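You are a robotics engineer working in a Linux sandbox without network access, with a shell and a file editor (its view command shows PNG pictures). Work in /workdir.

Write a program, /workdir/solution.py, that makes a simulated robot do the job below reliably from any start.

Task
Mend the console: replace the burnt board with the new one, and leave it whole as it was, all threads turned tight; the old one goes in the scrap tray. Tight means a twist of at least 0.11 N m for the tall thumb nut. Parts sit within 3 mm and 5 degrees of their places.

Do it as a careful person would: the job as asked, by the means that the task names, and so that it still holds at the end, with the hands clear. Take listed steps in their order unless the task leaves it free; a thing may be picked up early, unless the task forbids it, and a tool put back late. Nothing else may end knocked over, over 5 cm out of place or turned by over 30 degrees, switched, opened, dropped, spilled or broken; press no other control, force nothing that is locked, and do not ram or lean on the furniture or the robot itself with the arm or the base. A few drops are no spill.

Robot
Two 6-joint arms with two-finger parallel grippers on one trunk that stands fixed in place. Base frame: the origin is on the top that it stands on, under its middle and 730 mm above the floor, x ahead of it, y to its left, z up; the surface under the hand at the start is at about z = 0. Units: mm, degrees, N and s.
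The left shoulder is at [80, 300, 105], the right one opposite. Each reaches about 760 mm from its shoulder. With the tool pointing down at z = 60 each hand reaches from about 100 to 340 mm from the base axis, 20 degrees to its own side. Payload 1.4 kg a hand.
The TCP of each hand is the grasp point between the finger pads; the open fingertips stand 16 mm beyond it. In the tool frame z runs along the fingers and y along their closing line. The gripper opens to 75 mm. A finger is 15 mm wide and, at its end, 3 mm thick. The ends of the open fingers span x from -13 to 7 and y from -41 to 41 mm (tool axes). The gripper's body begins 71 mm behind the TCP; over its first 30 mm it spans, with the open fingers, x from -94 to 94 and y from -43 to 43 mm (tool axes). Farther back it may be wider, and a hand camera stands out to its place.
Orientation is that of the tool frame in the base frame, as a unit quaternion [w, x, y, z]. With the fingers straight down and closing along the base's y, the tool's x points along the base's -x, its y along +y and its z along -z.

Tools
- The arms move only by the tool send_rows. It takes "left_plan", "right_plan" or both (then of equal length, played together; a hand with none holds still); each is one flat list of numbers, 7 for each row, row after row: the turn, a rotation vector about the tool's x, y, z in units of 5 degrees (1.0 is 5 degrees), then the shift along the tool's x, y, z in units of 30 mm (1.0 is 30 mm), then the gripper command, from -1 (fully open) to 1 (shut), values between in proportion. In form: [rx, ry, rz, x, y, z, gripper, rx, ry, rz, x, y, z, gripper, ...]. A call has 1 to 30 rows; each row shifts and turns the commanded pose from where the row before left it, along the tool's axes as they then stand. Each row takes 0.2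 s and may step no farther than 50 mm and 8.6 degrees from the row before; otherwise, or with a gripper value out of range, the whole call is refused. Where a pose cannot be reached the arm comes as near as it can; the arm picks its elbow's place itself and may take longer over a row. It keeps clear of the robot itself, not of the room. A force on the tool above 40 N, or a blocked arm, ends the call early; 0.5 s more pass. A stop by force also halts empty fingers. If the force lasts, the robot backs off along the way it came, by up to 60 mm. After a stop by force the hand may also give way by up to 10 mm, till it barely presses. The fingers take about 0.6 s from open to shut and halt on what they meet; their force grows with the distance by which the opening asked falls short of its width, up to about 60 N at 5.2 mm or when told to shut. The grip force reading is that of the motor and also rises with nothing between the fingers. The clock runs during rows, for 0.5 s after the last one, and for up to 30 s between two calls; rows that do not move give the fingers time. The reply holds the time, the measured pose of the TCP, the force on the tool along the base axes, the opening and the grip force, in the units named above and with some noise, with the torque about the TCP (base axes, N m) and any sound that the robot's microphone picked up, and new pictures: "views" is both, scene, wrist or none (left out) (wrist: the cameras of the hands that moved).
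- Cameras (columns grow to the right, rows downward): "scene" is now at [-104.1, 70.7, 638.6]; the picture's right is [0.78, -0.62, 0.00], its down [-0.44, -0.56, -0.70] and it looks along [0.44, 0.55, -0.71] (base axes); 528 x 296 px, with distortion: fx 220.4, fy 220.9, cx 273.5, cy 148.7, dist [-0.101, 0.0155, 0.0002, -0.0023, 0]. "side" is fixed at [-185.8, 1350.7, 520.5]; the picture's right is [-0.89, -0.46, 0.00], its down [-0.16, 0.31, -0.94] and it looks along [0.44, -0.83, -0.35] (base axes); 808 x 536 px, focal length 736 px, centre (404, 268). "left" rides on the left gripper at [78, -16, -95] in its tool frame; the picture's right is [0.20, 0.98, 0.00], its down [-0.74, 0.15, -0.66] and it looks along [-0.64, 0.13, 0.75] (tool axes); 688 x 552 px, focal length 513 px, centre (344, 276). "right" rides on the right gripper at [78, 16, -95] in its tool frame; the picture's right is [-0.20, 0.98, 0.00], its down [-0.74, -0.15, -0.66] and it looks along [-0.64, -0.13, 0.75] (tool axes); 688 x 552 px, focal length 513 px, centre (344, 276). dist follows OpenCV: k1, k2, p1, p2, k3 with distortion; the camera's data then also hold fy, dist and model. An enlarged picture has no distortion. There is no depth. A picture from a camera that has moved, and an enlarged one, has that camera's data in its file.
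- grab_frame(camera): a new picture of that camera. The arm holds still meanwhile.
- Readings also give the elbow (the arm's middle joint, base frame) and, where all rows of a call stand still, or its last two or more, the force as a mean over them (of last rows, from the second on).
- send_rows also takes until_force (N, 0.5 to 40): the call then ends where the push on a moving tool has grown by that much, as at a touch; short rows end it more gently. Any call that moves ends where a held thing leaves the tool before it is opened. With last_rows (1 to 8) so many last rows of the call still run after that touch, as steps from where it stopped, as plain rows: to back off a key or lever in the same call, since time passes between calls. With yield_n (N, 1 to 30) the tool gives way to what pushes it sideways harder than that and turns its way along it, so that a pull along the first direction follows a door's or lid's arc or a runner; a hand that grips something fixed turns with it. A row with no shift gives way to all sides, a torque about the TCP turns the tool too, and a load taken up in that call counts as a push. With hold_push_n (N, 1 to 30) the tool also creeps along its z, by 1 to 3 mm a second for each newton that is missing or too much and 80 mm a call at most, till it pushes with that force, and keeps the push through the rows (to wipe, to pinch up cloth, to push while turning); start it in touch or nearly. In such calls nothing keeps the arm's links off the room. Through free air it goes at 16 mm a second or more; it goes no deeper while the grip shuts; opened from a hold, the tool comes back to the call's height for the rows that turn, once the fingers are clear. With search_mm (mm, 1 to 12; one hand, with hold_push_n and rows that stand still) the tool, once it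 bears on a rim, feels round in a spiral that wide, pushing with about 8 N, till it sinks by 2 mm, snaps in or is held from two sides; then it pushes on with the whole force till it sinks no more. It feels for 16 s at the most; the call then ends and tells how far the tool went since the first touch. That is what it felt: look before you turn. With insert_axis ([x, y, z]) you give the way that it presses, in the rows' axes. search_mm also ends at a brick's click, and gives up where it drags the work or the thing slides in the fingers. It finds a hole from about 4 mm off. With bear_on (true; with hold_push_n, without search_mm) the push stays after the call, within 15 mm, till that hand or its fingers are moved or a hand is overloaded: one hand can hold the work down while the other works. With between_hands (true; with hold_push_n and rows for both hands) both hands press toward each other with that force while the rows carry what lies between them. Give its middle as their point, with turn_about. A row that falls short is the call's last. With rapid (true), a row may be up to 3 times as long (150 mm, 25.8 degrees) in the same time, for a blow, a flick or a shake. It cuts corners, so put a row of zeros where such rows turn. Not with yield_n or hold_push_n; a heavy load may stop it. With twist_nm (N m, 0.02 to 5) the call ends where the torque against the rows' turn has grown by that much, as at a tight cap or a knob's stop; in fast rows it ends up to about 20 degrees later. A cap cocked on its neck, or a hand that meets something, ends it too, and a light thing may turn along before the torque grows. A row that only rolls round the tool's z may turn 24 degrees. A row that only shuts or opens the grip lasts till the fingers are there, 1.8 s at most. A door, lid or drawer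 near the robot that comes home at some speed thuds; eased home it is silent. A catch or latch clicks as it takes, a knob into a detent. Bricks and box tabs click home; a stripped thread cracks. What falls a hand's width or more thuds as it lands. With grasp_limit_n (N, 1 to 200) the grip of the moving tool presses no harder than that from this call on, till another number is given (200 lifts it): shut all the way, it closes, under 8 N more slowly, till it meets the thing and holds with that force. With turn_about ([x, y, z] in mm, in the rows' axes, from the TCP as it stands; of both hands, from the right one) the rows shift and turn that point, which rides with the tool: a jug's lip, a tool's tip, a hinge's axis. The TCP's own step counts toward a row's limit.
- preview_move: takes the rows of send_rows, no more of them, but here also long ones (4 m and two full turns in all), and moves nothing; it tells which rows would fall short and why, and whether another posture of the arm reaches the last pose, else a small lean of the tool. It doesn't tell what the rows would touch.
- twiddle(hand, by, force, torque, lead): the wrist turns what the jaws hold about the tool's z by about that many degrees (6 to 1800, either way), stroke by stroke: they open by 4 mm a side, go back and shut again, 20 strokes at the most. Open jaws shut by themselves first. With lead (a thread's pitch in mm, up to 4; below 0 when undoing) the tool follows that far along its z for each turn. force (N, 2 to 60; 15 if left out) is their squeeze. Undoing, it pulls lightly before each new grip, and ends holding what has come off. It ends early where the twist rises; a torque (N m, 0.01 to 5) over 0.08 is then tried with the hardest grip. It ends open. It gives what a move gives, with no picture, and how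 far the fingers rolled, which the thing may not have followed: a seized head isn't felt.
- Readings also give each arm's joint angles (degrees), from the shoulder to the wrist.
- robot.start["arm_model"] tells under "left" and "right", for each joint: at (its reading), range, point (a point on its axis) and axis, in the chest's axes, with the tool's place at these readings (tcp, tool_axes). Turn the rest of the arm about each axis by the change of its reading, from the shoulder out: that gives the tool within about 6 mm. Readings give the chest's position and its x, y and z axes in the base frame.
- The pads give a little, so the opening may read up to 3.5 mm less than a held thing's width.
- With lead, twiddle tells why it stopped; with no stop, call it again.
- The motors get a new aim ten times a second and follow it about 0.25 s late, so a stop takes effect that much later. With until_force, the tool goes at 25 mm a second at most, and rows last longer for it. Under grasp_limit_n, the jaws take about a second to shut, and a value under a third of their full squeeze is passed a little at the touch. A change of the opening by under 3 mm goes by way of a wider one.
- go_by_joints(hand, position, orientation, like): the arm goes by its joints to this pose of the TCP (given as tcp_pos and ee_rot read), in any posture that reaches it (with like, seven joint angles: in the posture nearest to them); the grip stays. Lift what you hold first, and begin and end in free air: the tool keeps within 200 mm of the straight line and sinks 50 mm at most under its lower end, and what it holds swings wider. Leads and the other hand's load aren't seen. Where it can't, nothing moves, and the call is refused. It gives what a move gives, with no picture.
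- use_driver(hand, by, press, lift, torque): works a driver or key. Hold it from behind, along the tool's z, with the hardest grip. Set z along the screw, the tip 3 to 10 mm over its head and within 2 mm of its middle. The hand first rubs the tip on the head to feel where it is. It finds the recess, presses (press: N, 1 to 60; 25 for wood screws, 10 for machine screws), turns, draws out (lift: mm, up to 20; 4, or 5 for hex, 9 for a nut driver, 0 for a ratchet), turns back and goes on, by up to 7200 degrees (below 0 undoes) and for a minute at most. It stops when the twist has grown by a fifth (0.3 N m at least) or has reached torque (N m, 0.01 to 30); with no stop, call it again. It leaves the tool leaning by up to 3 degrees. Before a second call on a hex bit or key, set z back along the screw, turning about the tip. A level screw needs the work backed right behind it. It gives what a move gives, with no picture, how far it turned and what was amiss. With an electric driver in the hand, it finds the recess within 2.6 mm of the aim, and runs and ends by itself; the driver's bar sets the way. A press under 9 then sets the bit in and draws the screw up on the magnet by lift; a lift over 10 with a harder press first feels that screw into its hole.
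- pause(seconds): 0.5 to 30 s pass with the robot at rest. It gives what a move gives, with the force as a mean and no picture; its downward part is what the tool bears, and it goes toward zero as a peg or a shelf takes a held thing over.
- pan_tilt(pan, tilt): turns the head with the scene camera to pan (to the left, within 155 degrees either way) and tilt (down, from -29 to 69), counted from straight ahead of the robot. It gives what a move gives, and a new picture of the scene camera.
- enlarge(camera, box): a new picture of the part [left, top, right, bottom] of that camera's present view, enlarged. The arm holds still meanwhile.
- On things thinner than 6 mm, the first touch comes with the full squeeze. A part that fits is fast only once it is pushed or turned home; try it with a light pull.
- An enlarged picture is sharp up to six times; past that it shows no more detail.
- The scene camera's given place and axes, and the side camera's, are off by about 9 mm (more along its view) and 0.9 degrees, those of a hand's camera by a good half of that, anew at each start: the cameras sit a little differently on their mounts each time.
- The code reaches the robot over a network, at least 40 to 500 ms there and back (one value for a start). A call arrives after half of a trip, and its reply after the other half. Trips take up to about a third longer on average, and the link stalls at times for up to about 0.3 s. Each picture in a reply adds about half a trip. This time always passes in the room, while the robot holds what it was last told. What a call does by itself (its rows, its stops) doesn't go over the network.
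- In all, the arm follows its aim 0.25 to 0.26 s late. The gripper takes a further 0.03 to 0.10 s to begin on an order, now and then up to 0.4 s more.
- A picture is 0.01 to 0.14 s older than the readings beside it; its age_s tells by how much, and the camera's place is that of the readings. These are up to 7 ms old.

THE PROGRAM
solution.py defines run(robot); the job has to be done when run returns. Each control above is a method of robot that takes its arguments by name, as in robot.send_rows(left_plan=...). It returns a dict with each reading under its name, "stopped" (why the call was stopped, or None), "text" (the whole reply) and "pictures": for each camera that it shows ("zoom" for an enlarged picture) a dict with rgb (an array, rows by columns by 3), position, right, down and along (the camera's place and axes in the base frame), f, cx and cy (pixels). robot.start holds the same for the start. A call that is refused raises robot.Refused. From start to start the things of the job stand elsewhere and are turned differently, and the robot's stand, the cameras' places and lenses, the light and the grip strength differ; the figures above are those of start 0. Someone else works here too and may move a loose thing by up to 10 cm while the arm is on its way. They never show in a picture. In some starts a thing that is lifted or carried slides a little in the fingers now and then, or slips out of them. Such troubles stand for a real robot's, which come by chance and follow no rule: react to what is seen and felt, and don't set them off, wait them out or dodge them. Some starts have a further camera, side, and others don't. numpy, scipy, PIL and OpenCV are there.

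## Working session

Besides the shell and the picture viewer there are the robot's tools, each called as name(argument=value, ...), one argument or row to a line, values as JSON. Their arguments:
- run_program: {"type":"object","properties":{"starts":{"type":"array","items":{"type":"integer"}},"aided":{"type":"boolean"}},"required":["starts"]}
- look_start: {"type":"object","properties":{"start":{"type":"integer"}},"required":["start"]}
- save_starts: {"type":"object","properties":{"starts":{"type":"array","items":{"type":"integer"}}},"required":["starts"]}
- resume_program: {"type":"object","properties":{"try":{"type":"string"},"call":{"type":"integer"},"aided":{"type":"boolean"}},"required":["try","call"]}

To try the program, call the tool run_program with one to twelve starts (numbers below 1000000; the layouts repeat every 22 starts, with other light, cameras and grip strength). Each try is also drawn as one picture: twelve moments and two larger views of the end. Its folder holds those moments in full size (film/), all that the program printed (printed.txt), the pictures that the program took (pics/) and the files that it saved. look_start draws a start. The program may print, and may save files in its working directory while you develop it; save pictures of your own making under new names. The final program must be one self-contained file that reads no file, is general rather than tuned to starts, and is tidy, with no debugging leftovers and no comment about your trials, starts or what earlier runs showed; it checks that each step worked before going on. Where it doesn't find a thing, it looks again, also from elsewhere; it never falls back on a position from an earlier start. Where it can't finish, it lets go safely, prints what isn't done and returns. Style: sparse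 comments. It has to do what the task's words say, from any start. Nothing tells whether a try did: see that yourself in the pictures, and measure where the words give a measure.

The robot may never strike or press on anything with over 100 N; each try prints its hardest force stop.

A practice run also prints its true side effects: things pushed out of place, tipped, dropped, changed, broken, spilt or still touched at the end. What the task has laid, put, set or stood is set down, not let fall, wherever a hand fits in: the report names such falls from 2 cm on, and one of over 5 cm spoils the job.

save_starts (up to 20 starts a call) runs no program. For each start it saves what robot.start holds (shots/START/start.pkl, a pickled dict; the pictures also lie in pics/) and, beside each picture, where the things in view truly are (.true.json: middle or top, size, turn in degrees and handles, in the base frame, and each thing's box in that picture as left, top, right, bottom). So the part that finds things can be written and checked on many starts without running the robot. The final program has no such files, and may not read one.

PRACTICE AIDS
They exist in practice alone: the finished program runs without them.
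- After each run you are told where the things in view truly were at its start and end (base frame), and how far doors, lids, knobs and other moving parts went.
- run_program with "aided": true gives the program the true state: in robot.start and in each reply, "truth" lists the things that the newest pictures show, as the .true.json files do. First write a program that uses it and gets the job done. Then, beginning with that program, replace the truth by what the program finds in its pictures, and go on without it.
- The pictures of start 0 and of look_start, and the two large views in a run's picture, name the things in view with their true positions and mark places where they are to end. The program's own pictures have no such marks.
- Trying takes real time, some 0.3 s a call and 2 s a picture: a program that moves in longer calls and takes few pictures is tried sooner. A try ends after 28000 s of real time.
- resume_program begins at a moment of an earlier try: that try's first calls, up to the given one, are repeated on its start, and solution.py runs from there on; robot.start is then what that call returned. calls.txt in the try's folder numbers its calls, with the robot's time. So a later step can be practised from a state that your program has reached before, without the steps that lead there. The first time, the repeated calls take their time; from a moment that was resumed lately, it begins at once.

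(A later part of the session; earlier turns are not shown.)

run_program(
  starts=[134,135,136,137,138,139,140,141,142,143,144,145],
)

```text
start 134: the program ran to its end; ended at 1269 s after 694 calls; force stops 0; side effects: none; picture: runs/026_start134/film.png
truly, at the start (base frame, mm): console base middle [411.0, 226.0, 21.0], turned -63.0 degrees; new board middle [302.0, -21.0, 14.0], turned 106.0 degrees; top shell middle [411.0, 226.0, 47.0], turned -63.0 degrees; game cartridge middle [432.0, 237.0, 57.0], turned -63.0 degrees; scrap tray top [285.0, 505.0, 10.0], turned -90.0 degrees; project mat middle [365.0, 270.0, 6.0], turned -90.0 degrees; orange t-shirt middle [436.0, -217.0, 32.0], its own corners (two of the hem, then the upper outer ends) [[440.0, -296.0, 1.0], [432.0, -224.0, 1.0], [534.0, -168.0, 1.0], [359.0, -272.0, 1.0]], the middle of its top edge [458.0, -133.0, 5.0], 20% lying open; console leaflet middle [645.0, 285.0, 133.0], turned -91.0 degrees; scrap tray middle [285.0, 505.0, 17.0], turned -90.0 degrees
truly, at the end (base frame, mm): 
Stopped because the hand does not find the burnt board. Not done: put the burnt board in the scrap tray; fit the new board; turn the thumb nut tight; put the top shell on; put the cartridge in; take the hands away.

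start 135: the program ran to its end; ended at 483 s after 251 calls; force stops 0; side effects: none; picture: runs/026_start135/film.png
truly, at the start (base frame, mm): console base middle [353.0, 234.0, 21.0], turned -72.0 degrees; new board middle [318.0, -76.0, 14.0], turned -51.0 degrees; top shell middle [353.0, 234.0, 47.0], turned -72.0 degrees; game cartridge middle [375.0, 241.0, 57.0], turned -72.0 degrees; scrap tray top [269.0, 498.0, 10.0], turned -93.0 degrees; project mat middle [338.0, 260.0, 6.0], turned -93.0 degrees; orange t-shirt middle [436.0, -217.0, 32.0], its own corners (two of the hem, then the upper outer ends) [[440.0, -296.0, 1.0], [432.0, -224.0, 1.0], [534.0, -168.0, 1.0], [359.0, -272.0, 1.0]], the middle of its top edge [458.0, -133.0, 5.0], 20% lying open; console leaflet middle [638.0, 240.0, 133.0], turned -88.0 degrees; scrap tray middle [269.0, 498.0, 17.0], turned -93.0 degrees
truly, at the end (base frame, mm): console base middle [352.0, 233.0, 21.0], turned -71.0 degrees; new board middle [318.0, -76.0, 14.0], turned -51.0 degrees; tall thumb nut middle [350.0, 354.0, 17.0], turned 168.0 degrees; top shell middle [214.0, 112.0, 23.0], turned -72.0 degrees; game cartridge middle [392.0, 74.0, 45.0], turned 9.0 degrees; burnt board middle [315.0, 278.0, 31.0], turned -54.0 degrees; scrap tray top [269.0, 498.0, 10.0], turned -93.0 degrees; orange t-shirt middle [436.0, -217.0, 32.0], its own corners (two of the hem, then the upper outer ends) [[440.0, -296.0, 1.0], [432.0, -224.0, 1.0], [534.0, -168.0, 1.0], [359.0, -272.0, 1.0]], the middle of its top edge [458.0, -133.0, 5.0], 20% lying open; scrap tray middle [269.0, 498.0, 17.0], turned -93.0 degrees; project mat middle [338.0, 259.0, 6.0], turned -93.0 degrees
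Stopped because the burnt board is out of reach. Not done: put the burnt board in the scrap tray; fit the new board; turn the thumb nut tight; put the top shell on; put the cartridge in; take the hands away.

start 136: the program ran to its end; ended at 450 s after 240 calls; force stops 0; side effects: none; picture: runs/026_start136/film.png
truly, at the start (base frame, mm): console base middle [283.0, 226.0, 21.0], turned -123.0 degrees; new board middle [242.0, -22.0, 14.0], turned 22.0 degrees; top shell middle [283.0, 226.0, 47.0], turned -123.0 degrees; game cartridge middle [303.0, 213.0, 57.0], turned -123.0 degrees; project mat middle [315.0, 320.0, 6.0], turned -90.0 degrees; orange t-shirt middle [386.0, -167.0, 32.0], its own corners (two of the hem, then the upper outer ends) [[390.0, -246.0, 1.0], [382.0, -174.0, 1.0], [484.0, -118.0, 1.0], [309.0, -222.0, 1.0]], the middle of its top edge [408.0, -83.0, 5.0], 20% lying open; console leaflet middle [598.0, 333.0, 133.0], turned -91.0 degrees; scrap tray middle [222.0, 438.0, 17.0], turned -174.0 degrees
truly, at the end (base frame, mm): console base middle [282.0, 227.0, 21.0], turned -122.0 degrees; new board middle [242.0, -22.0, 14.0], turned 22.0 degrees; tall thumb nut middle [375.0, 346.0, 17.0], turned 117.0 degrees; top shell middle [388.0, 527.0, 23.0], turned -85.0 degrees; game cartridge middle [404.0, 166.0, 45.0], turned -123.0 degrees; burnt board middle [236.0, 410.0, 27.0], turned -174.0 degrees; scrap tray top [222.0, 438.0, 10.0], turned -174.0 degrees; orange t-shirt middle [386.0, -167.0, 32.0], its own corners (two of the hem, then the upper outer ends) [[390.0, -246.0, 1.0], [382.0, -174.0, 1.0], [484.0, -118.0, 1.0], [309.0, -222.0, 1.0]], the middle of its top edge [408.0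, -83.0, 5.0], 20% lying open; scrap tray middle [222.0, 438.0, 17.0], turned -174.0 degrees; project mat middle [315.0, 320.0, 6.0], turned -90.0 degrees
Stopped because the burnt board is out of reach. Not done: put the burnt board in the scrap tray; fit the new board; turn the thumb nut tight; put the top shell on; put the cartridge in; take the hands away.

start 137: the program ran to its end; ended at 1280 s after 670 calls; force stops 0; side effects: none; picture: runs/026_start137/film.png
truly, at the start (base frame, mm): console base middle [333.0, 244.0, 21.0], turned -129.0 degrees; new board middle [343.0, -94.0, 14.0], turned -5.0 degrees; top shell middle [333.0, 244.0, 47.0], turned -129.0 degrees; game cartridge middle [352.0, 229.0, 57.0], turned -129.0 degrees; scrap tray top [229.0, 501.0, 10.0], turned -91.0 degrees; orange t-shirt middle [386.0, -217.0, 32.0], its own corners (two of the hem, then the upper outer ends) [[390.0, -296.0, 1.0], [382.0, -224.0, 1.0], [484.0, -168.0, 1.0], [309.0, -272.0, 1.0]], the middle of its top edge [408.0, -133.0, 5.0], 20% lying open; project mat middle [306.0, 265.0, 6.0], turned -91.0 degrees; console leaflet middle [585.0, 234.0, 133.0], turned -90.0 degrees; project mat middle [345.0, 180.0, -122.0], turned -90.0 degrees; scrap tray middle [229.0, 501.0, 17.0], turned -91.0 degrees; project mat middle [345.0, 180.0, -247.0], turned -90.0 degrees
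truly, at the end (base frame, mm): console base middle [331.0, 245.0, 21.0], turned -128.0 degrees; new board middle [332.0, 292.0, 28.0], turned -127.0 degrees; tall thumb nut middle [208.0, 136.0, 14.0], turned -57.0 degrees; top shell middle [376.0, 490.0, 23.0], turned -89.0 degrees; game cartridge middle [388.0, 94.0, 45.0], turned -129.0 degrees; burnt board middle [228.0, 507.0, 18.0], turned -91.0 degrees; scrap tray top [229.0, 501.0, 10.0], turned -91.0 degrees; scrap tray middle [229.0, 501.0, 17.0], turned -91.0 degrees; orange t-shirt middle [385.0, -219.0, 30.0], its own corners (two of the hem, then the upper outer ends) [[390.0, -296.0, 1.0], [382.0, -224.0, 1.0], [484.0, -167.0, 1.0], [309.0, -272.0, 1.0]], the middle of its top edge [408.0, -133.0, 5.0], 20% lying open; project mat middle [305.0, 265.0, 6.0], turned -91.0 degrees
Stopped because the thumb nut does not stay upright. Not done: turn the thumb nut tight; put the top shell on; put the cartridge in; take the hands away.

start 138: the program ran to its end; ended at 1541 s after 813 calls; force stops 0; side effects: none; picture: runs/026_start138/film.png
truly, at the start (base frame, mm): console base middle [285.0, 237.0, 21.0], turned -75.0 degrees; new board middle [346.0, -129.0, 14.0], turned -54.0 degrees; top shell middle [285.0, 237.0, 47.0], turned -75.0 degrees; game cartridge middle [308.0, 243.0, 57.0], turned -75.0 degrees; scrap tray top [220.0, 443.0, 10.0], turned -89.0 degrees; orange t-shirt middle [386.0, -267.0, 32.0], its own corners (two of the hem, then the upper outer ends) [[390.0, -346.0, 1.0], [382.0, -274.0, 1.0], [484.0, -218.0, 1.0], [309.0, -322.0, 1.0]], the middle of its top edge [408.0, -183.0, 5.0], 20% lying open; project mat middle [306.0, 210.0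, 6.0], turned -89.0 degrees; console leaflet middle [593.0, 228.0, 133.0], turned -90.0 degrees; scrap tray middle [220.0, 443.0, 17.0], turned -89.0 degrees
truly, at the end (base frame, mm): console base middle [284.0, 236.0, 21.0], turned -74.0 degrees; new board middle [246.0, 266.0, 28.0], turned -74.0 degrees; top shell middle [284.0, 236.0, 47.0], turned -74.0 degrees; game cartridge middle [307.0, 243.0, 57.0], turned -74.0 degrees; burnt board middle [223.0, 447.0, 18.0], turned 90.0 degrees; scrap tray top [220.0, 443.0, 10.0], turned -89.0 degrees; orange t-shirt middle [385.0, -267.0, 31.0], its own corners (two of the hem, then the upper outer ends) [[390.0, -346.0, 1.0], [382.0, -274.0, 1.0], [484.0, -218.0, 1.0], [309.0, -322.0, 1.0]], the middle of its top edge [408.0, -183.0, 5.0], 20% lying open; scrap tray middle [220.0, 443.0, 17.0], turned -89.0 degrees; project mat middle [306.0, 210.0, 6.0], turned -89.0 degrees

start 139: the program ran to its end; ended at 1092 s after 437 calls; force stops 0; side effects: none; picture: runs/026_start139/film.png
truly, at the start (base frame, mm): console base middle [334.0, 218.0, 21.0], turned -86.0 degrees; new board middle [296.0, -82.0, 14.0], turned 165.0 degrees; top shell middle [334.0, 218.0, 47.0], turned -86.0 degrees; game cartridge middle [358.0, 220.0, 57.0], turned -86.0 degrees; scrap tray top [356.0, 405.0, 10.0], turned 97.0 degrees; project mat middle [365.0, 270.0, 6.0], turned -90.0 degrees; orange t-shirt middle [436.0, -217.0, 32.0], its own corners (two of the hem, then the upper outer ends) [[440.0, -296.0, 1.0], [432.0, -224.0, 1.0], [534.0, -168.0, 1.0], [359.0, -272.0, 1.0]], the middle of its top edge [458.0, -133.0, 5.0], 20% lying open; scrap tray middle [356.0, 405.0, 17.0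], turned 97.0 degrees; console leaflet middle [646.0, 261.0, 133.0], turned -90.0 degrees
truly, at the end (base frame, mm): console base middle [334.0, 219.0, 21.0], turned -87.0 degrees; new board middle [296.0, -82.0, 14.0], turned 165.0 degrees; tall thumb nut middle [291.0, 299.0, 23.0], turned 3.0 degrees; top shell middle [166.0, 93.0, 21.0], turned -63.0 degrees; game cartridge middle [465.0, 239.0, 45.0], turned -87.0 degrees; burnt board middle [305.0, 255.0, 28.0], turned -87.0 degrees; scrap tray top [356.0, 405.0, 10.0], turned 97.0 degrees; orange t-shirt middle [436.0, -217.0, 32.0], its own corners (two of the hem, then the upper outer ends) [[440.0, -296.0, 1.0], [432.0, -224.0, 1.0], [534.0, -168.0, 1.0], [359.0, -272.0, 1.0]], the middle of its top edge [458.0, -133.0, 5.0], 20% lying open; scrap tray middle [356.0, 405.0, 17.0], turned 97.0 degrees; project mat middle [365.0, 270.0, 6.0], turned -90.0 degrees
Stopped because the hand does not find the thumb nut. Not done: undo the thumb nut; put the burnt board in the scrap tray; fit the new board; turn the thumb nut tight; put the top shell on; put the cartridge in; take the hands away.

start 140: the program ran to its end; ended at 1216 s after 669 calls; force stops 0; side effects: none; picture: runs/026_start140/film.png
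truly, at the start (base frame, mm): console base middle [318.0, 242.0, 21.0], turned -79.0 degrees; new board middle [332.0, -22.0, 14.0], turned -29.0 degrees; top shell middle [318.0, 242.0, 47.0], turned -79.0 degrees; game cartridge middle [341.0, 246.0, 57.0], turned -79.0 degrees; scrap tray top [220.0, 448.0, 10.0], turned 78.0 degrees; project mat middle [313.0, 323.0, 6.0], turned -90.0 degrees; orange t-shirt middle [386.0, -167.0, 32.0], its own corners (two of the hem, then the upper outer ends) [[390.0, -246.0, 1.0], [382.0, -174.0, 1.0], [484.0, -118.0, 1.0], [309.0, -222.0, 1.0]], the middle of its top edge [408.0, -83.0, 5.0], 20% lying open; console leaflet middle [589.0, 299.0, 133.0], turned -89.0 degrees; scrap tray middle [220.0, 448.0, 17.0], turned 78.0 degrees; project mat middle [345.0, 230.0, -247.0], turned -90.0 degrees
truly, at the end (base frame, mm): console base middle [317.0, 242.0, 21.0], turned -79.0 degrees; new board middle [332.0, -22.0, 14.0], turned -29.0 degrees; tall thumb nut middle [420.0, 329.0, 17.0], turned 15.0 degrees; top shell middle [356.0, 543.0, 23.0], turned -76.0 degrees; game cartridge middle [212.0, 90.0, 45.0], turned -78.0 degrees; burnt board middle [256.0, 333.0, 35.0], turned -79.0 degrees; scrap tray top [220.0, 448.0, 10.0], turned 78.0 degrees; orange t-shirt middle [386.0, -167.0, 32.0], its own corners (two of the hem, then the upper outer ends) [[390.0, -246.0, 1.0], [382.0, -174.0, 1.0], [484.0, -118.0, 1.0], [309.0, -222.0, 1.0]], the middle of its top edge [408.0, -83.0, 5.0], 20% lying open; scrap tray middle [220.0, 448.0, 17.0], turned 78.0 degrees; project mat middle [313.0, 323.0, 6.0], turned -90.0 degrees
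Stopped because the hand does not find the burnt board. Not done: put the burnt board in the scrap tray; fit the new board; turn the thumb nut tight; put the top shell on; put the cartridge in; take the hands away.

start 141: the program ran to its end; ended at 926 s after 398 calls; force stops 0; side effects: none; picture: runs/026_start141/film.png
truly, at the start (base frame, mm): console base middle [399.0, 325.0, 21.0], turned -90.0 degrees; new board middle [333.0, -13.0, 14.0], turned -30.0 degrees; top shell middle [399.0, 325.0, 47.0], turned -90.0 degrees; game cartridge middle [423.0, 325.0, 57.0], turned -90.0 degrees; scrap tray top [254.0, 434.0, 10.0], turned -88.0 degrees; orange t-shirt middle [436.0, -267.0, 32.0], its own corners (two of the hem, then the upper outer ends) [[440.0, -346.0, 1.0], [432.0, -274.0, 1.0], [534.0, -218.0, 1.0], [359.0, -322.0, 1.0]], the middle of its top edge [458.0, -183.0, 5.0], 20% lying open; project mat middle [342.0, 202.0, 6.0], turned -88.0 degrees; scrap tray middle [254.0, 434.0, 17.0], turned -88.0 degrees; console leaflet middle [634.0, 292.0, 133.0], turned -88.0 degrees; project mat middle [395.0, 130.0, -247.0], turned -90.0 degrees
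truly, at the end (base frame, mm): console base middle [399.0, 325.0, 21.0], turned -90.0 degrees; new board middle [394.0, 325.0, 29.0], turned -82.0 degrees; tall thumb nut middle [281.0, 316.0, 14.0], turned -71.0 degrees; top shell middle [243.0, 128.0, 23.0], turned -138.0 degrees; game cartridge middle [407.0, 489.0, 45.0], turned -170.0 degrees; burnt board middle [252.0, 445.0, 18.0], turned -90.0 degrees; scrap tray top [254.0, 434.0, 10.0], turned -88.0 degrees; orange t-shirt middle [436.0, -267.0, 32.0], its own corners (two of the hem, then the upper outer ends) [[440.0, -346.0, 1.0], [432.0, -274.0, 1.0], [534.0, -218.0, 1.0], [359.0, -322.0, 1.0]], the middle of its top edge [458.0, -183.0, 5.0], 20% lying open; scrap tray middle [254.0, 434.0, 17.0], turned -88.0 degrees; project mat middle [342.0, 202.0, 6.0], turned -88.0 degrees
Stopped because the new board is out of reach. Not done: fit the new board; turn the thumb nut tight; put the top shell on; put the cartridge in; take the hands away.

start 142: the program ran to its end; ended at 501 s after 294 calls; force stops 0; side effects: none; picture: runs/026_start142/film.png
truly, at the start (base frame, mm): console base middle [333.0, 245.0, 21.0], turned -52.0 degrees; new board middle [351.0, -13.0, 14.0], turned -24.0 degrees; top shell middle [333.0, 245.0, 47.0], turned -52.0 degrees; game cartridge middle [352.0, 259.0, 57.0], turned -52.0 degrees; scrap tray top [235.0, 505.0, 10.0], turned -90.0 degrees; orange t-shirt middle [386.0, -217.0, 32.0], its own corners (two of the hem, then the upper outer ends) [[390.0, -296.0, 1.0], [382.0, -224.0, 1.0], [484.0, -168.0, 1.0], [309.0, -272.0, 1.0]], the middle of its top edge [408.0, -133.0, 5.0], 20% lying open; project mat middle [315.0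, 270.0, 6.0], turned -90.0 degrees; console leaflet middle [588.0, 262.0, 133.0], turned -91.0 degrees; scrap tray middle [235.0, 505.0, 17.0], turned -90.0 degrees
truly, at the end (base frame, mm): console base middle [333.0, 246.0, 21.0], turned -52.0 degrees; new board middle [351.0, -13.0, 14.0], turned -24.0 degrees; tall thumb nut middle [274.0, 378.0, 17.0], turned 7.0 degrees; top shell middle [191.0, 117.0, 23.0], turned -51.0 degrees; game cartridge middle [390.0, 403.0, 45.0], turned -51.0 degrees; burnt board middle [294.0, 393.0, 27.0], turned 23.0 degrees; scrap tray top [235.0, 505.0, 10.0], turned -90.0 degrees; orange t-shirt middle [386.0, -217.0, 32.0], its own corners (two of the hem, then the upper outer ends) [[390.0, -296.0, 1.0], [382.0, -224.0, 1.0], [484.0, -168.0, 1.0], [309.0, -272.0, 1.0]], the middle of its top edge [408.0, -133.0, 5.0], 20% lying open; scrap tray middle [235.0, 505.0, 17.0], turned -90.0 degrees; project mat middle [315.0, 270.0, 6.0], turned -90.0 degrees
Stopped because the burnt board is out of reach. Not done: put the burnt board in the scrap tray; fit the new board; turn the thumb nut tight; put the top shell on; put the cartridge in; take the hands away.

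start 143: the program ran to its end; ended at 1017 s after 571 calls; force stops 0; side effects: none; picture: runs/026_start143/film.png
truly, at the start (base frame, mm): console base middle [364.0, 353.0, 21.0], turned -75.0 degrees; new board middle [236.0, 167.0, 14.0], turned 156.0 degrees; top shell middle [364.0, 353.0, 47.0], turned -75.0 degrees; game cartridge middle [387.0, 360.0, 57.0], turned -75.0 degrees; scrap tray top [225.0, 540.0, 10.0], turned -89.0 degrees; project mat middle [309.0, 306.0, 6.0], turned -89.0 degrees; orange t-shirt middle [386.0, -167.0, 32.0], its own corners (two of the hem, then the upper outer ends) [[390.0, -246.0, 1.0], [382.0, -174.0, 1.0], [484.0, -118.0, 1.0], [309.0, -222.0, 1.0]], the middle of its top edge [408.0, -83.0, 5.0], 20% lying open; console leaflet middle [587.0, 320.0, 133.0], turned -90.0 degrees; scrap tray middle [225.0, 540.0, 17.0], turned -89.0 degrees; project mat middle [345.0, 230.0, -247.0], turned -90.0 degrees
truly, at the end (base frame, mm): console base middle [363.0, 354.0, 21.0], turned -75.0 degrees; new board middle [327.0, 384.0, 28.0], turned -75.0 degrees; top shell middle [363.0, 354.0, 47.0], turned -75.0 degrees; game cartridge middle [387.0, 360.0, 57.0], turned -75.0 degrees; scrap tray top [225.0, 540.0, 10.0], turned -89.0 degrees; scrap tray middle [225.0, 540.0, 17.0], turned -89.0 degrees; orange t-shirt middle [386.0, -167.0, 32.0], its own corners (two of the hem, then the upper outer ends) [[390.0, -246.0, 1.0], [382.0, -174.0, 1.0], [484.0, -118.0, 1.0], [309.0, -222.0, 1.0]], the middle of its top edge [408.0, -83.0, 5.0], 20% lying open; project mat middle [309.0, 306.0, 6.0], turned -89.0 degrees; console leaflet middle [587.0, 320.0, 133.0], turned -90.0 degrees

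start 144: the program ran to its end; ended at 1177 s after 673 calls; force stops 0; side effects: none; picture: runs/026_start144/film.png
truly, at the start (base frame, mm): console base middle [304.0, 219.0, 21.0], turned -100.0 degrees; new board middle [312.0, -113.0, 14.0], turned -99.0 degrees; top shell middle [304.0, 219.0, 47.0], turned -100.0 degrees; game cartridge middle [328.0, 215.0, 57.0], turned -100.0 degrees; scrap tray top [285.0, 405.0, 10.0], turned -90.0 degrees; orange t-shirt middle [436.0, -317.0, 32.0], its own corners (two of the hem, then the upper outer ends) [[440.0, -396.0, 1.0], [432.0, -324.0, 1.0], [534.0, -268.0, 1.0], [359.0, -372.0, 1.0]], the middle of its top edge [458.0, -233.0, 5.0], 20% lying open; project mat middle [365.0, 170.0, 6.0], turned -90.0 degrees; scrap tray middle [285.0, 405.0, 17.0], turned -90.0 degrees; console leaflet middle [644.0, 177.0, 133.0], turned -89.0 degrees
truly, at the end (base frame, mm): console base middle [304.0, 220.0, 21.0], turned -100.0 degrees; new board middle [312.0, -113.0, 14.0], turned -99.0 degrees; tall thumb nut middle [375.0, 359.0, 17.0], turned -61.0 degrees; top shell middle [105.0, 82.0, 17.0], turned -66.0 degrees; game cartridge middle [433.0, 165.0, 45.0], turned -100.0 degrees; burnt board middle [331.0, 383.0, 33.0], turned -2.0 degrees; scrap tray top [285.0, 405.0, 10.0], turned -90.0 degrees; orange t-shirt middle [436.0, -317.0, 32.0], its own corners (two of the hem, then the upper outer ends) [[440.0, -396.0, 1.0], [432.0, -324.0, 1.0], [534.0, -268.0, 1.0], [359.0, -372.0, 1.0]], the middle of its top edge [458.0, -233.0, 5.0], 20% lying open; scrap tray middle [285.0, 405.0, 17.0], turned -90.0 degrees; project mat middle [365.0, 170.0, 6.0], turned -90.0 degrees
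Stopped because the hand does not find the burnt board. Not done: put the burnt board in the scrap tray; fit the new board; turn the thumb nut tight; put the top shell on; put the cartridge in; take the hands away.

start 145: the program ran to its end; ended at 1303 s after 728 calls; force stops 0; side effects: none; picture: runs/026_start145/film.png
truly, at the start (base frame, mm): console base middle [414.0, 278.0, 21.0], turned -91.0 degrees; new board middle [285.0, 180.0, 14.0], turned 40.0 degrees; top shell middle [414.0, 278.0, 47.0], turned -91.0 degrees; game cartridge middle [438.0, 278.0, 57.0], turned -91.0 degrees; scrap tray top [277.0, 492.0, 10.0], turned 37.0 degrees; project mat middle [365.0, 370.0, 6.0], turned -90.0 degrees; orange t-shirt middle [436.0, -117.0, 32.0], its own corners (two of the hem, then the upper outer ends) [[440.0, -196.0, 1.0], [432.0, -124.0, 1.0], [534.0, -68.0, 1.0], [359.0, -172.0, 1.0]], the middle of its top edge [458.0, -33.0, 5.0], 20% lying open; console leaflet middle [637.0, 370.0, 133.0], turned -90.0 degrees; scrap tray middle [277.0, 492.0, 17.0], turned 37.0 degrees
truly, at the end (base frame, mm): console base middle [414.0, 279.0, 21.0], turned -91.0 degrees; new board middle [386.0, 318.0, 28.0], turned -91.0 degrees; top shell middle [414.0, 279.0, 47.0], turned -91.0 degrees; game cartridge middle [438.0, 278.0, 57.0], turned -91.0 degrees; burnt board middle [282.0, 500.0, 18.0], turned -145.0 degrees; scrap tray top [277.0, 492.0, 10.0], turned 37.0 degrees; scrap tray middle [277.0, 492.0, 17.0], turned 37.0 degrees; orange t-shirt middle [436.0, -117.0, 32.0], its own corners (two of the hem, then the upper outer ends) [[440.0, -196.0, 1.0], [432.0, -124.0, 1.0], [534.0, -68.0, 1.0], [359.0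, -172.0, 1.0]], the middle of its top edge [458.0, -33.0, 5.0], 20% lying open; project mat middle [365.0, 370.0, 6.0], turned -90.0 degrees
```

```bash
cd /workdir; python3 tools/digest.py 026 | cut -c1-420
```

```text
026_134 1268.9 feel {} regrip {3: 10} F (12, 4) tw 0 [] hunt {2: 1, 3: 1, 4: 5} 2:top shell has slipped from the fingers 3:thumb nut has slipped from the fingers 4:burnt board has slipped from the fingers 4:hand does not find the burnt board
026_135 483.2 feel {} regrip {3: 10} F (10, 3) tw 0 [] hunt {2: 1, 3: 1, 4: 1} 2:top shell has slipped from the fingers 3:thumb nut has slipped from the fingers 4:burnt board has slipped from the fingers 4:burnt board is out of reach
026_136 450.0 feel {} regrip {3: 10} F (11, 3) tw 0 [] hunt {2: 1, 3: 1, 4: 1} 2:top shell has slipped from the fingers 3:thumb nut has slipped from the fingers 4:burnt board has slipped from the fingers 4:burnt board is out of reach
026_137 1279.6 feel {5: 1} regrip {3: 10} F (18, 3) tw 0 [] boar:0.6/0.5 hunt {2: 1, 3: 1, 4: 1, 5: 1, 6: 11} none {6: 1} 2:top shell has slipped from the fingers 3:thumb nut has slipped from the fingers 4:burnt board has slipped from the fingers 5:new board has slipped from the fingers
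026_138 1540.5 feel {5: 1, 6: 1, 7: 1, 8: 1} regrip {3: 10, 6: 10} F (19, 7) tw 8 [0.22, 0.23, 0.28] boar:0.3/0.3 nut:0.1/0.0 shel:3.7/0.4 cart:0.5/-0.6 hunt {2: 1, 3: 1, 4: 1, 5: 1, 6: 9, 7: 1} none {6: 1} 2:top shell has slipped from the fingers 3:thumb nut has slipped from the fingers 4:burnt board has slipped from the fingers 5:new board has slipped from the fingers
026_139 1091.6 feel {} regrip {3: 10} F (12, 3) tw 0 [] hunt {2: 1, 3: 5} 2:top shell has slipped from the fingers 3:thumb nut has slipped from the fingers 3:hand does not find the thumb nut 3:hand does not find the thumb nut
026_140 1216.0 feel {} regrip {3: 10} F (11, 3) tw 0 [] hunt {2: 1, 3: 1, 4: 5} 2:top shell has slipped from the fingers 3:thumb nut has slipped from the fingers 4:burnt board has slipped from the fingers 4:hand does not find the burnt board
026_141 926.0 feel {} regrip {3: 10} F (10, 3) tw 0 [] hunt {2: 1, 3: 4, 4: 1, 5: 1} none {3: 1} 2:top shell has slipped from the fingers 3:thumb nut has slipped from the fingers 3:hand does not find the thumb nut 3:hand does not find the thumb nut
026_142 501.0 feel {} regrip {3: 10} F (11, 3) tw 0 [] hunt {2: 1, 3: 1, 4: 1} 2:top shell has slipped from the fingers 3:thumb nut has slipped from the fingers 4:burnt board has slipped from the fingers 4:burnt board is out of reach
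026_143 1017.1 feel {5: 1, 6: 1, 7: 1, 8: 1} regrip {3: 10, 6: 10} F (16, 7) tw 15 [0.19, 0.25, 0.3] boar:0.6/0.6 nut:0.4/1.1 shel:3.6/0.8 cart:0.7/0.3 hunt {2: 1, 3: 1, 4: 2, 5: 1, 6: 1, 7: 1} none {4: 1} 2:top shell has slipped from the fingers 3:thumb nut has slipped from the fingers 4:burnt board has slipped from the fingers 5:new board has slipped from the fingers
026_144 1176.7 feel {} regrip {3: 10} F (11, 3) tw 0 [] hunt {2: 1, 3: 1, 4: 5} 2:top shell has slipped from the fingers 3:thumb nut has slipped from the fingers 4:burnt board has slipped from the fingers 4:hand does not find the burnt board
026_145 1303.0 feel {5: 1, 6: 1, 7: 1, 8: 1} regrip {3: 10, 6: 10} F (14, 8) tw 5 [0.24, 0.21, 0.29] boar:0.7/0.8 nut:0.4/0.7 shel:1.3/-0.0 cart:1.3/0.6 hunt {2: 1, 3: 1, 4: 1, 5: 1, 6: 7, 7: 1} 2:top shell has slipped from the fingers 3:thumb nut has slipped from the fingers 4:burnt board has slipped from the fingers 5:new board has slipped from the fingers
```

```bash
cd /workdir; wc -l src/*.py; cat tools/build.sh; cat src/50_bench.py
```

```text
   62 src/00_geo.py
  113 src/10_solids.py
  281 src/20_view.py
   80 src/30_models.py
  268 src/40_arm.py
  344 src/50_bench.py
  224 src/55_hands.py
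  272 src/60_job.py
 1644 total
#!/bin/bash
# build.sh final | dev [first last]   (resumed runs pick their state from tools/resume.py by time)
cd /workdir; cat src/*.py > solution.py
if [ "$1" != final ]; then cat tools/hooks.py tools/resume.py >> solution.py; echo "FIRST,LAST,STATE,PATCH=${2:-0},${3:-99},'',''" >> solution.py; fi
python3 -m py_compile solution.py


# The work place

MAT_TOP = 6.0
CELLS = np.arange(-60, 561, 5.0), np.arange(-340, 801, 5.0)


def on_bench(place):
    return 0 < place[0] < 540 and -300 < place[1] < 740


def sides_of(points):
    return ConvexHull(points[:, :2]).equations


def outside(sides, points):
    """How far points are outside a convex outline, seen from above."""
    return (np.asarray(points)[..., :2] @ sides[:, :2].T + sides[:, 2]).max(-1)


class Thing:
    """hold: where the pads go; width, squeeze: of the grip; seat: its place in the base; entry: how far above that it meets its guides."""
    angles = (0,)

    def __init__(self, name, shape, hold=None, width=0, squeeze=200, seat=(), entry=0, seated=False):
        self.name, self.squeeze, self.seat, self.entry, self.seated = name, squeeze, at(*seat), entry, seated
        self.pose = self.spot = None
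        self.lost = self.askew = False
        self.angle = self.lean = 0
        self.form(shape, hold, width)

    def form(self, shape, hold, width):
        self.shape, self.hold, self.width, self.round = shape, hold, width, shape.period == 1
        low, high = shape.corners.min(0), shape.corners.max(0)
        self.bulk = lattice(*(np.linspace(a, b, int((b - a) / 25) + 2) for a, b in zip(low, high)))
        self.radius, self.height = norm(shape.corners[:, :2], axis=1).max(), high[2]
        self.slack = 0 if hold is None else self.height - hold[2] + 6  # how far it can slide before it leaves the fingers
        self.berth = max(14, self.slack + 3) + 0.1 * self.radius

    def lay(self, angle):
        self.angle = angle

    @property
    def flips(self):
        return (0, 180) if not self.round else (0,) if self.seated else range(0, 360, 30)

    def grasp(self, flip):
        lean, turn = tipped(self.lean), at(yaw=flip)
        return at(*self.hold) @ (turn @ lean if self.round else lean @ turn) @ at(z=10) @ DOWN

    def covers(self, points, margin, pose=None):
        return outside(sides_of(apply(self.pose if pose is None else pose, self.bulk)), points) < margin


class Nut(Thing):
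    """The thumb nut, which may also come to rest on its side or on its head."""
    angles = (0, 77, 180)

    def lay(self, angle):
        self.angle, self.lean = angle, self.lean * (angle > 0)
        height, width = (3.5, 12) if angle > 90 else (17.5 if angle else 15.3, 18.2)
        self.form(nut_shape(angle), apply(nut_lie(angle), [0, 0, height]), width)


class Bench:
    """Knows where the things are, and finds them again."""

    def __init__(self, robot):
        self.robot, self.head = robot, np.array(robot.start['pictures']['scene']['position'])
        self.left, self.right = Arm(robot, 'left'), Arm(robot, 'right')
        self.base = Thing('console', base_shape(), seated=True)
        self.shell = Thing('top shell', shell_shape(), (0, 24, 28.5), 31.5, 200, (0, 0, 24), 4.8, True)
        self.cartridge = Thing('cartridge', cartridge_shape(), (0, 0, 57), 13.5, 40, (0, 24, 12), 46, True)
        self.nut = Nut('thumb nut', nut_shape(), (0, 0, 15.3), 18.2, 30, (-18, -28, 19.8), 2.8, True)
        self.old = Thing('burnt board', board_shape(True), (-16, -4, 10.5), 19.5, 40, (-38, -28, 14), 8.6, True)
        self.new = Thing('new board', board_shape(False), (-16, -4, 10.5), 19.5, 40, (-38, -28, 14), 8.6)
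        self.tray = Thing('scrap tray', tray_shape())
        self.things = [self.base, self.shell, self.cartridge, self.nut, self.old, self.new, self.tray]
        self.head_error, self.mat = np.eye(4), None
        self.grounds = {name: np.zeros([len(c) for c in CELLS], bool) for name in ('mat', 'wood')}

    def others(self, thing):
        return [other for other in self.things if other is not thing and other.pose is not None]

    def move(self, thing, pose):
        thing.pose = pose
        for part in self.things:
            if thing.seated and part.seated:
                part.pose = pose @ inv(thing.seat) @ part.seat

    def seat_of(self, thing):
        return self.base.pose @ thing.seat

    def placed(self, view, thing, pose):
        """The thing, and what is joined to it, as seen from a camera."""
        pose = inv(view.pose) @ pose
        inside = (self.nut, self.old, self.new) if self.shell.seated else ()
        mates = [t for t in self.things if thing.seated and t.seated and t is not thing and t not in inside]
        return [(thing.shape, pose)] + [(t.shape, pose @ inv(thing.seat) @ t.seat) for t in mates]

    def landmark(self, thing):
        if not thing.seated:
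            return thing
        return self.shell if self.shell.seated else self.base

    def headroom(self, points, thing, margin):
        """How far each set of points is above the mat and above all things near it but one."""
        floor = np.full(points.shape[:-1], MAT_TOP)
        for other in self.others(thing):
            floor = np.maximum(floor, other.covers(points, margin) * apply(other.pose, other.bulk)[:, 2].max())
        return (points[..., 2] - floor).min(-1)

    def clearance(self, T, thing):
        """How far the open hand at this pose is from all things but the one it is to hold."""
        fingers = finger_shape(thing.width + 20)
        points = apply(T, np.r_[fingers.points[::4], fingers.corners, GRIPPER_BODY])
        return min((apply(inv(other.pose), points) @ solid.planes[:, :3].T + solid.planes[:, 3]).max(1).min()
                   for other in self.others(thing) for solid in other.shape.solids)

    def fits(self, arm, thing, T, lift=25):
        """Whether the hand can get to a pose; where it leans, it needs free mat beside it."""
        if tilt_of(T @ DOWN) > 25 and (outside(self.mat, apply(T, GRIPPER_BODY)).max() > 30 or self.clearance(T, thing) < 10):
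            return False
        return arm.reaches(T, lift)

    def travel(self, arm, goal):
        """Swings across to a pose: high if the hand is empty, and with a load no higher than it has to."""
        if norm(gap_between(arm.tool, goal)[[0, 1, 3, 4, 5]]) < 25:
            return arm.go(goal, step=12)
        end, step, outline = arm.posture(goal), 16 if arm.held else 28, arm.outline()
        length = norm(np.diff([arm.fk(q)[:2, 3] for q in np.linspace(arm.q, end, 9)], axis=0), axis=1).sum()
        swing = end - arm.q
        count = int(max(length / step, abs(swing[5] - swing[0]) / 6, norm(gap_between(arm.tool, goal)[3:]) / 8)) + 2
        way = np.array([arm.bent(arm.fk(q)) for q in np.linspace(arm.q, end, count)])
        heights = way[:, 2, 3] - self.headroom(np.array([apply(T, outline) for T in way]), arm.held, 18)
        heights += arm.held.berth if arm.held else 20
        heights[2:-2] = np.maximum(heights[2:-2], 0 if arm.held else 115)
        apart = abs(np.arange(count) - np.arange(count)[:, None])
        heights = (heights - np.maximum(apart - 1, 0) * step).max(1)
        way[:, 2, 3] = np.max([heights, way[0, 2, 3] - apart[0] * step, way[-1, 2, 3] - apart[-1] * step], 0)
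        arm.go(*way, goal, step=1.5 * step)

    def rest(self, arm):
        if arm.mount is not None:
            self.travel(arm, arm.around(280, 60 if arm is self.left else 0, 155))

    def glance(self, x, y, share=0.48):
        """An enlarged view of the scene camera round a point, which also tells where the bench is bare."""
        dx, dy, dz = np.array([x, y, 0]) - self.head
        pan, tilt = np.degrees(np.arctan2(dy, dx)), min(np.degrees(np.arctan2(-dz, np.hypot(dx, dy))), 68)
        whole = self.robot.pan_tilt(pan=float(pan), tilt=float(tilt))['pictures']['scene']
        self.head, size = np.array(whole['position']), np.array(whole['rgb'].shape[1::-1])
        box = np.r_[size * (1 - share) / 2, size * (1 + share) / 2].astype(int).tolist()
        picture = self.robot.enlarge(camera='scene', box=box)['pictures']['zoom']
        view = View(picture, self.head_error @ camera_pose(picture))
        number, shown = view.place(view.project(apply(inv(view.pose), lattice(*CELLS, [3.0]))))
        for name, seen in self.grounds.items():
            seen |= (shown & (view.blurred(name, 3).ravel()[number] > 0.5)).reshape(seen.shape)
        return view

    def spot_in(self, view, thing):
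        """The likeliest pose of a thing in a view of the scene camera, and its score."""
        z, yaw = MAT_TOP + thing.seated * thing.seat[2, 3], 0 if thing.pose is None else yaw_of(thing.pose)
        placed, best = self.placed(view, thing, at(*view.on_level(view.centre[None], z)[0], yaw)), (None, 0)
        for start in sweep(view, placed, min(400, 2.3e5 / view.f), 5):
            pose, score = fit_colours(view, along_with(placed, start), np.array([8, 8, 0.1, 0.1, 0.1, 8]))
            pose = level(view.pose @ pose)
            if score > best[1] and self.vacant(pose[:3, 3], thing):
                best = pose, score
        return best

    def vacant(self, place, thing):
        alike = (self.old, self.new, self.nut) if thing.lost else [other for other in self.things if other.height > 20]
        return on_bench(place) and (thing.seated or not any(other.covers(place, 0) for other in self.others(thing) if other in alike))

    def patches(self, view, thing):
        """Places on the bench that have the colours of a small thing."""
        width = int(thing.radius * view.f / 750)
        strength = sum(view.blurred(NAMES[colour], width) for colour in {s.colour for s in thing.shape.solids[:2]})
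        peaks = np.argwhere((strength > 0.15) & (strength == cv2.dilate(strength, np.ones((4 * width,) * 2))))
        peaks = peaks[np.argsort(-strength[tuple(peaks.T)])]
        return [place for place in view.on_level(peaks[:, ::-1], MAT_TOP + thing.height / 2) if self.vacant(place, thing)][:3]

    def search(self, things, points):
        """Looks from the head, with the left arm swung to one side or another, until each thing is seen well."""
        best = {thing: (None, 0.5) for thing in things}

        def weigh(view, thing):
            best[thing] = max(best[thing], self.spot_in(view, thing), key=lambda found: found[1])

        self.rest(self.right)
        for radius, bearing in ((350, 105), (370, -10), (230, 60), (350, -70)):
            self.travel(self.left, self.left.around(radius, bearing, 135))
            for view in [self.glance(*point) for point in points]:
                for thing in things:
                    if thing.radius > 50:
                        weigh(view, thing)
                        continue
                    for place in self.patches(view, thing):
                        if best[thing][1] < 0.67:
                            weigh(self.glance(*place[:2], 0.17), thing)
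            if all(score > 0.67 for _, score in best.values()):
                break
        for thing, (pose, _) in best.items():
            if pose is None:
                raise Trouble(f'the {thing.name} is nowhere to be seen')
            self.move(thing, pose)

    def tilt_doubt(self, arm, thing):
        return 0.2 if thing is self.nut else 5 if thing.askew else arm.bend_doubt

    def fit(self, arm, thing, view, guess, reach):
        """A thing's pose in a camera, with the share of its edges that were met; one board doesn't pass for the other."""
        tilt, twin = self.tilt_doubt(arm, thing), {self.old: self.new, self.new: self.old}.get(thing)
        spread = np.array([8, 8, 4 + 4 * thing.askew, tilt, tilt, 5])
        pose, share = locate(view, self.placed(view, thing, guess), spread, reach, 0.4 if thing.angle else 0.5)
        if pose is None or (tilt_of(view.pose @ pose) > 3 + 3 * tilt and not thing.askew):
            return None, 0
        if twin and resemblance(view, [(twin.shape, pose)]) > resemblance(view, [(thing.shape, pose)]):
            return None, 0
        return pose, share

    def see(self, arm, thing, view=None, reach=0):
        """Fits a thing in a view of the hand; tells how far it was from where it was expected, or None."""
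        view = view or arm.look()
        if arm.held:
            self.see_held(arm, view)
            view.hide(arm.held.shape, inv(arm.mount) @ arm.in_hand)
        if thing is self.tray:
            view.hide(self.cartridge.shape, inv(view.pose) @ self.cartridge.pose, 12)
            pose, share = locate_tray(view, thing.pose), 0
        else:
            pose, share = self.fit(arm, thing, view, thing.pose, reach)
        if pose is None:
            return None
        if share > 0.7 and thing is not self.nut and not thing.askew:
            arm.level_by(view.pose @ pose)
            arm.bend_doubt = 0.8
        before, pose = thing.pose, arm.tool @ arm.mount @ pose
        self.move(thing, pose if thing.askew else level(pose))
        return norm(gap_between(before, thing.pose)[[0, 1, 5]])

    def see_held(self, arm, view):
        """Sees how the held thing sits between the fingers, where it may have slid; tells whether it shows there."""
        thing, best = arm.held, 0
        grasp = thing.grasp(180 * (arm.in_hand[1, 1] < 0))
        flat = inv(grasp @ twist(untwist(inv(arm.in_hand @ grasp)) * [1, 0, 1, 0, 1, 0]))
        for slide, play in ((0, 3), *((share * thing.slack, 0.45 * thing.slack) for share in (0.4, 0.8, -0.2))):
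            guess = inv(arm.mount) @ at(z=slide) @ flat
            pose, share = locate(view, [(thing.shape, guess)], np.array([play, 0.6, play, 1, 2 + 1.4 * play, 1]), least=0.42)
            if pose is not None and share > best:
                arm.in_hand, best = arm.mount @ pose, share + 0.08 * (slide == 0)
            if best > 0.75:
                break
        return best > 0

    def scan(self, arm, thing):
        """Looks over the whole view for a loose thing, however it lies and whatever it lies on; tells whether it is there."""
        view, found = arm.look(), []
        for angle, z in lattice(thing.angles, [MAT_TOP, MAT_TOP + 30]):
            thing.lay(angle)
            pose, share = self.fit(arm, thing, view, at(*thing.pose[:2, 3], z, yaw_of(thing.pose)), 150)
            if share > 0.6:
                found.append((share, angle, view.pose @ pose))
        _, angle, thing.pose = max(found, key=lambda fit: fit[0], default=(0, 0, thing.pose))
        thing.lay(angle)
        return bool(found) and self.see(arm, thing, view) is not None

    def lookout(self, arm, thing, roll):
        radius, bearing = arm.polar(arm.around(*arm.polar(thing.pose), 0, roll) @ at(30))
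        return arm.around(np.clip(radius, 180, 350), np.clip(bearing, -110, 110), 135, roll)

    def hunt(self, arm, thing):
        """Looks for a thing from higher up and from several sides, and then with the head."""
        arm.opening = 0 if arm.held else 75
        for tries in range(3):
            if tries:
                self.search([thing], [thing.pose[:2, 3]])
                if arm is self.right:
                    self.rest(self.left)
            for roll in (0, 80, -80):
                self.travel(arm, self.lookout(arm, thing, roll))
                loose = not thing.seated and thing is not self.tray
                if self.scan(arm, thing) if loose else self.see(arm, thing, reach=150) is not None:
                    return
        raise Trouble(f'the hand does not find the {thing.name}')

    def sighted(self, arm, thing, pose):
        """Goes to a pose; tells whether the thing shows where it was expected, and if not, finds it."""
        mark = self.landmark(thing)
        self.travel(arm, pose)
        moved = self.see(arm, mark, reach=120)
        if moved is None:
            self.hunt(arm, mark)
        return moved is not None and moved < 12

    def find(self, arm, thing, pose):
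        """Brings the hand to pose(), which depends on where the thing is."""
        if not any(self.sighted(arm, thing, pose()) for _ in range(5)):
            raise Trouble(f'the hand does not get near the {thing.name}')

    def misfit(self, arm, thing, sunk=0.0):
        """How far a part is off its seat, measured against the console in one picture; None if it doesn't show there."""
        view, seated, thing.seated = arm.look(), thing.seated, True
        if thing is not self.shell:
            self.see(arm, self.landmark(self.base), view)
            view.pose = arm.tool @ arm.mount
        tilt = 0.3 if thing is self.nut else 3
        seat = raised(self.seat_of(thing), -sunk)
        placed = [(thing.shape, inv(view.pose) @ seat), *self.placed(view, thing, self.seat_of(thing))[1:]]
        pose, _ = locate(view, placed, np.array([3, 3, 3, tilt, tilt, 3]))
        thing.seated = seated
        return None if pose is None else untwist(inv(seat) @ view.pose @ pose)

    def outline_mat(self):
        _, labels, stats, _ = cv2.connectedComponentsWithStats(cv2.erode(np.uint8(self.grounds['mat']), np.ones((3, 3))))
        if stats[1:, 4].max(initial=0) < 1000:
            raise Trouble('the mat is nowhere to be seen')
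        self.mat = sides_of(lattice(*CELLS)[labels.ravel() == 1 + stats[1:, 4].argmax()])

    def free_spot(self, thing, near, suits):
        """A bare place with room round it, for which suits(pose) holds; small things stay on the mat."""
        cells = lattice(*CELLS, [0.0])
        mat = np.uint8(outside(self.mat, cells) < 1).reshape(self.grounds['mat'].shape)
        bare = cv2.morphologyEx(mat | self.grounds['wood'], cv2.MORPH_CLOSE, np.ones((7, 7))) if thing is self.shell else mat.copy()
        for other in self.others(thing):
            for pose in (other.pose, other.spot):
                if pose is not None:
                    margin = 25 if self.cartridge in (thing, other) else 15 if other is self.new else 5
                    bare[other.covers(cells, margin, pose).reshape(bare.shape)] = 0
        room = 5 * distance_transform_edt(np.pad(bare, 1))[1:-1, 1:-1]
        spots, options = cells[(cells % 15 == 0).all(1) & (room.ravel() > 0)], []
        for yaw in yaw_of(near) + np.arange(0, 360, 20):
            index = ((spots[:, None] + apply(at(yaw=yaw), thing.bulk[thing.bulk[:, 2] < 1]) - cells[0]) / 5).round().astype(int)
            index = tuple(index[..., k].clip(0, room.shape[k] - 1) for k in (0, 1))
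            margin = room[index].min(1)
            score = np.minimum(margin, 35) - 0.1 * norm(spots[:, :2] - near[:2, 3], axis=1) - 8 * (mat[index].min(1) == 0)
            score -= 0.03 * abs(wrap(yaw - yaw_of(near)))
            options += [(s, (*p[:2], MAT_TOP, yaw)) for s, p, m in zip(score, spots, margin) if m > 12]
        for _, spot in sorted(options, reverse=True):
            if self.left.polar(at(*spot))[0] > 200 and suits(at(*spot)):
                return at(*spot)
        raise Trouble(f'there is no room for the {thing.name}')
```

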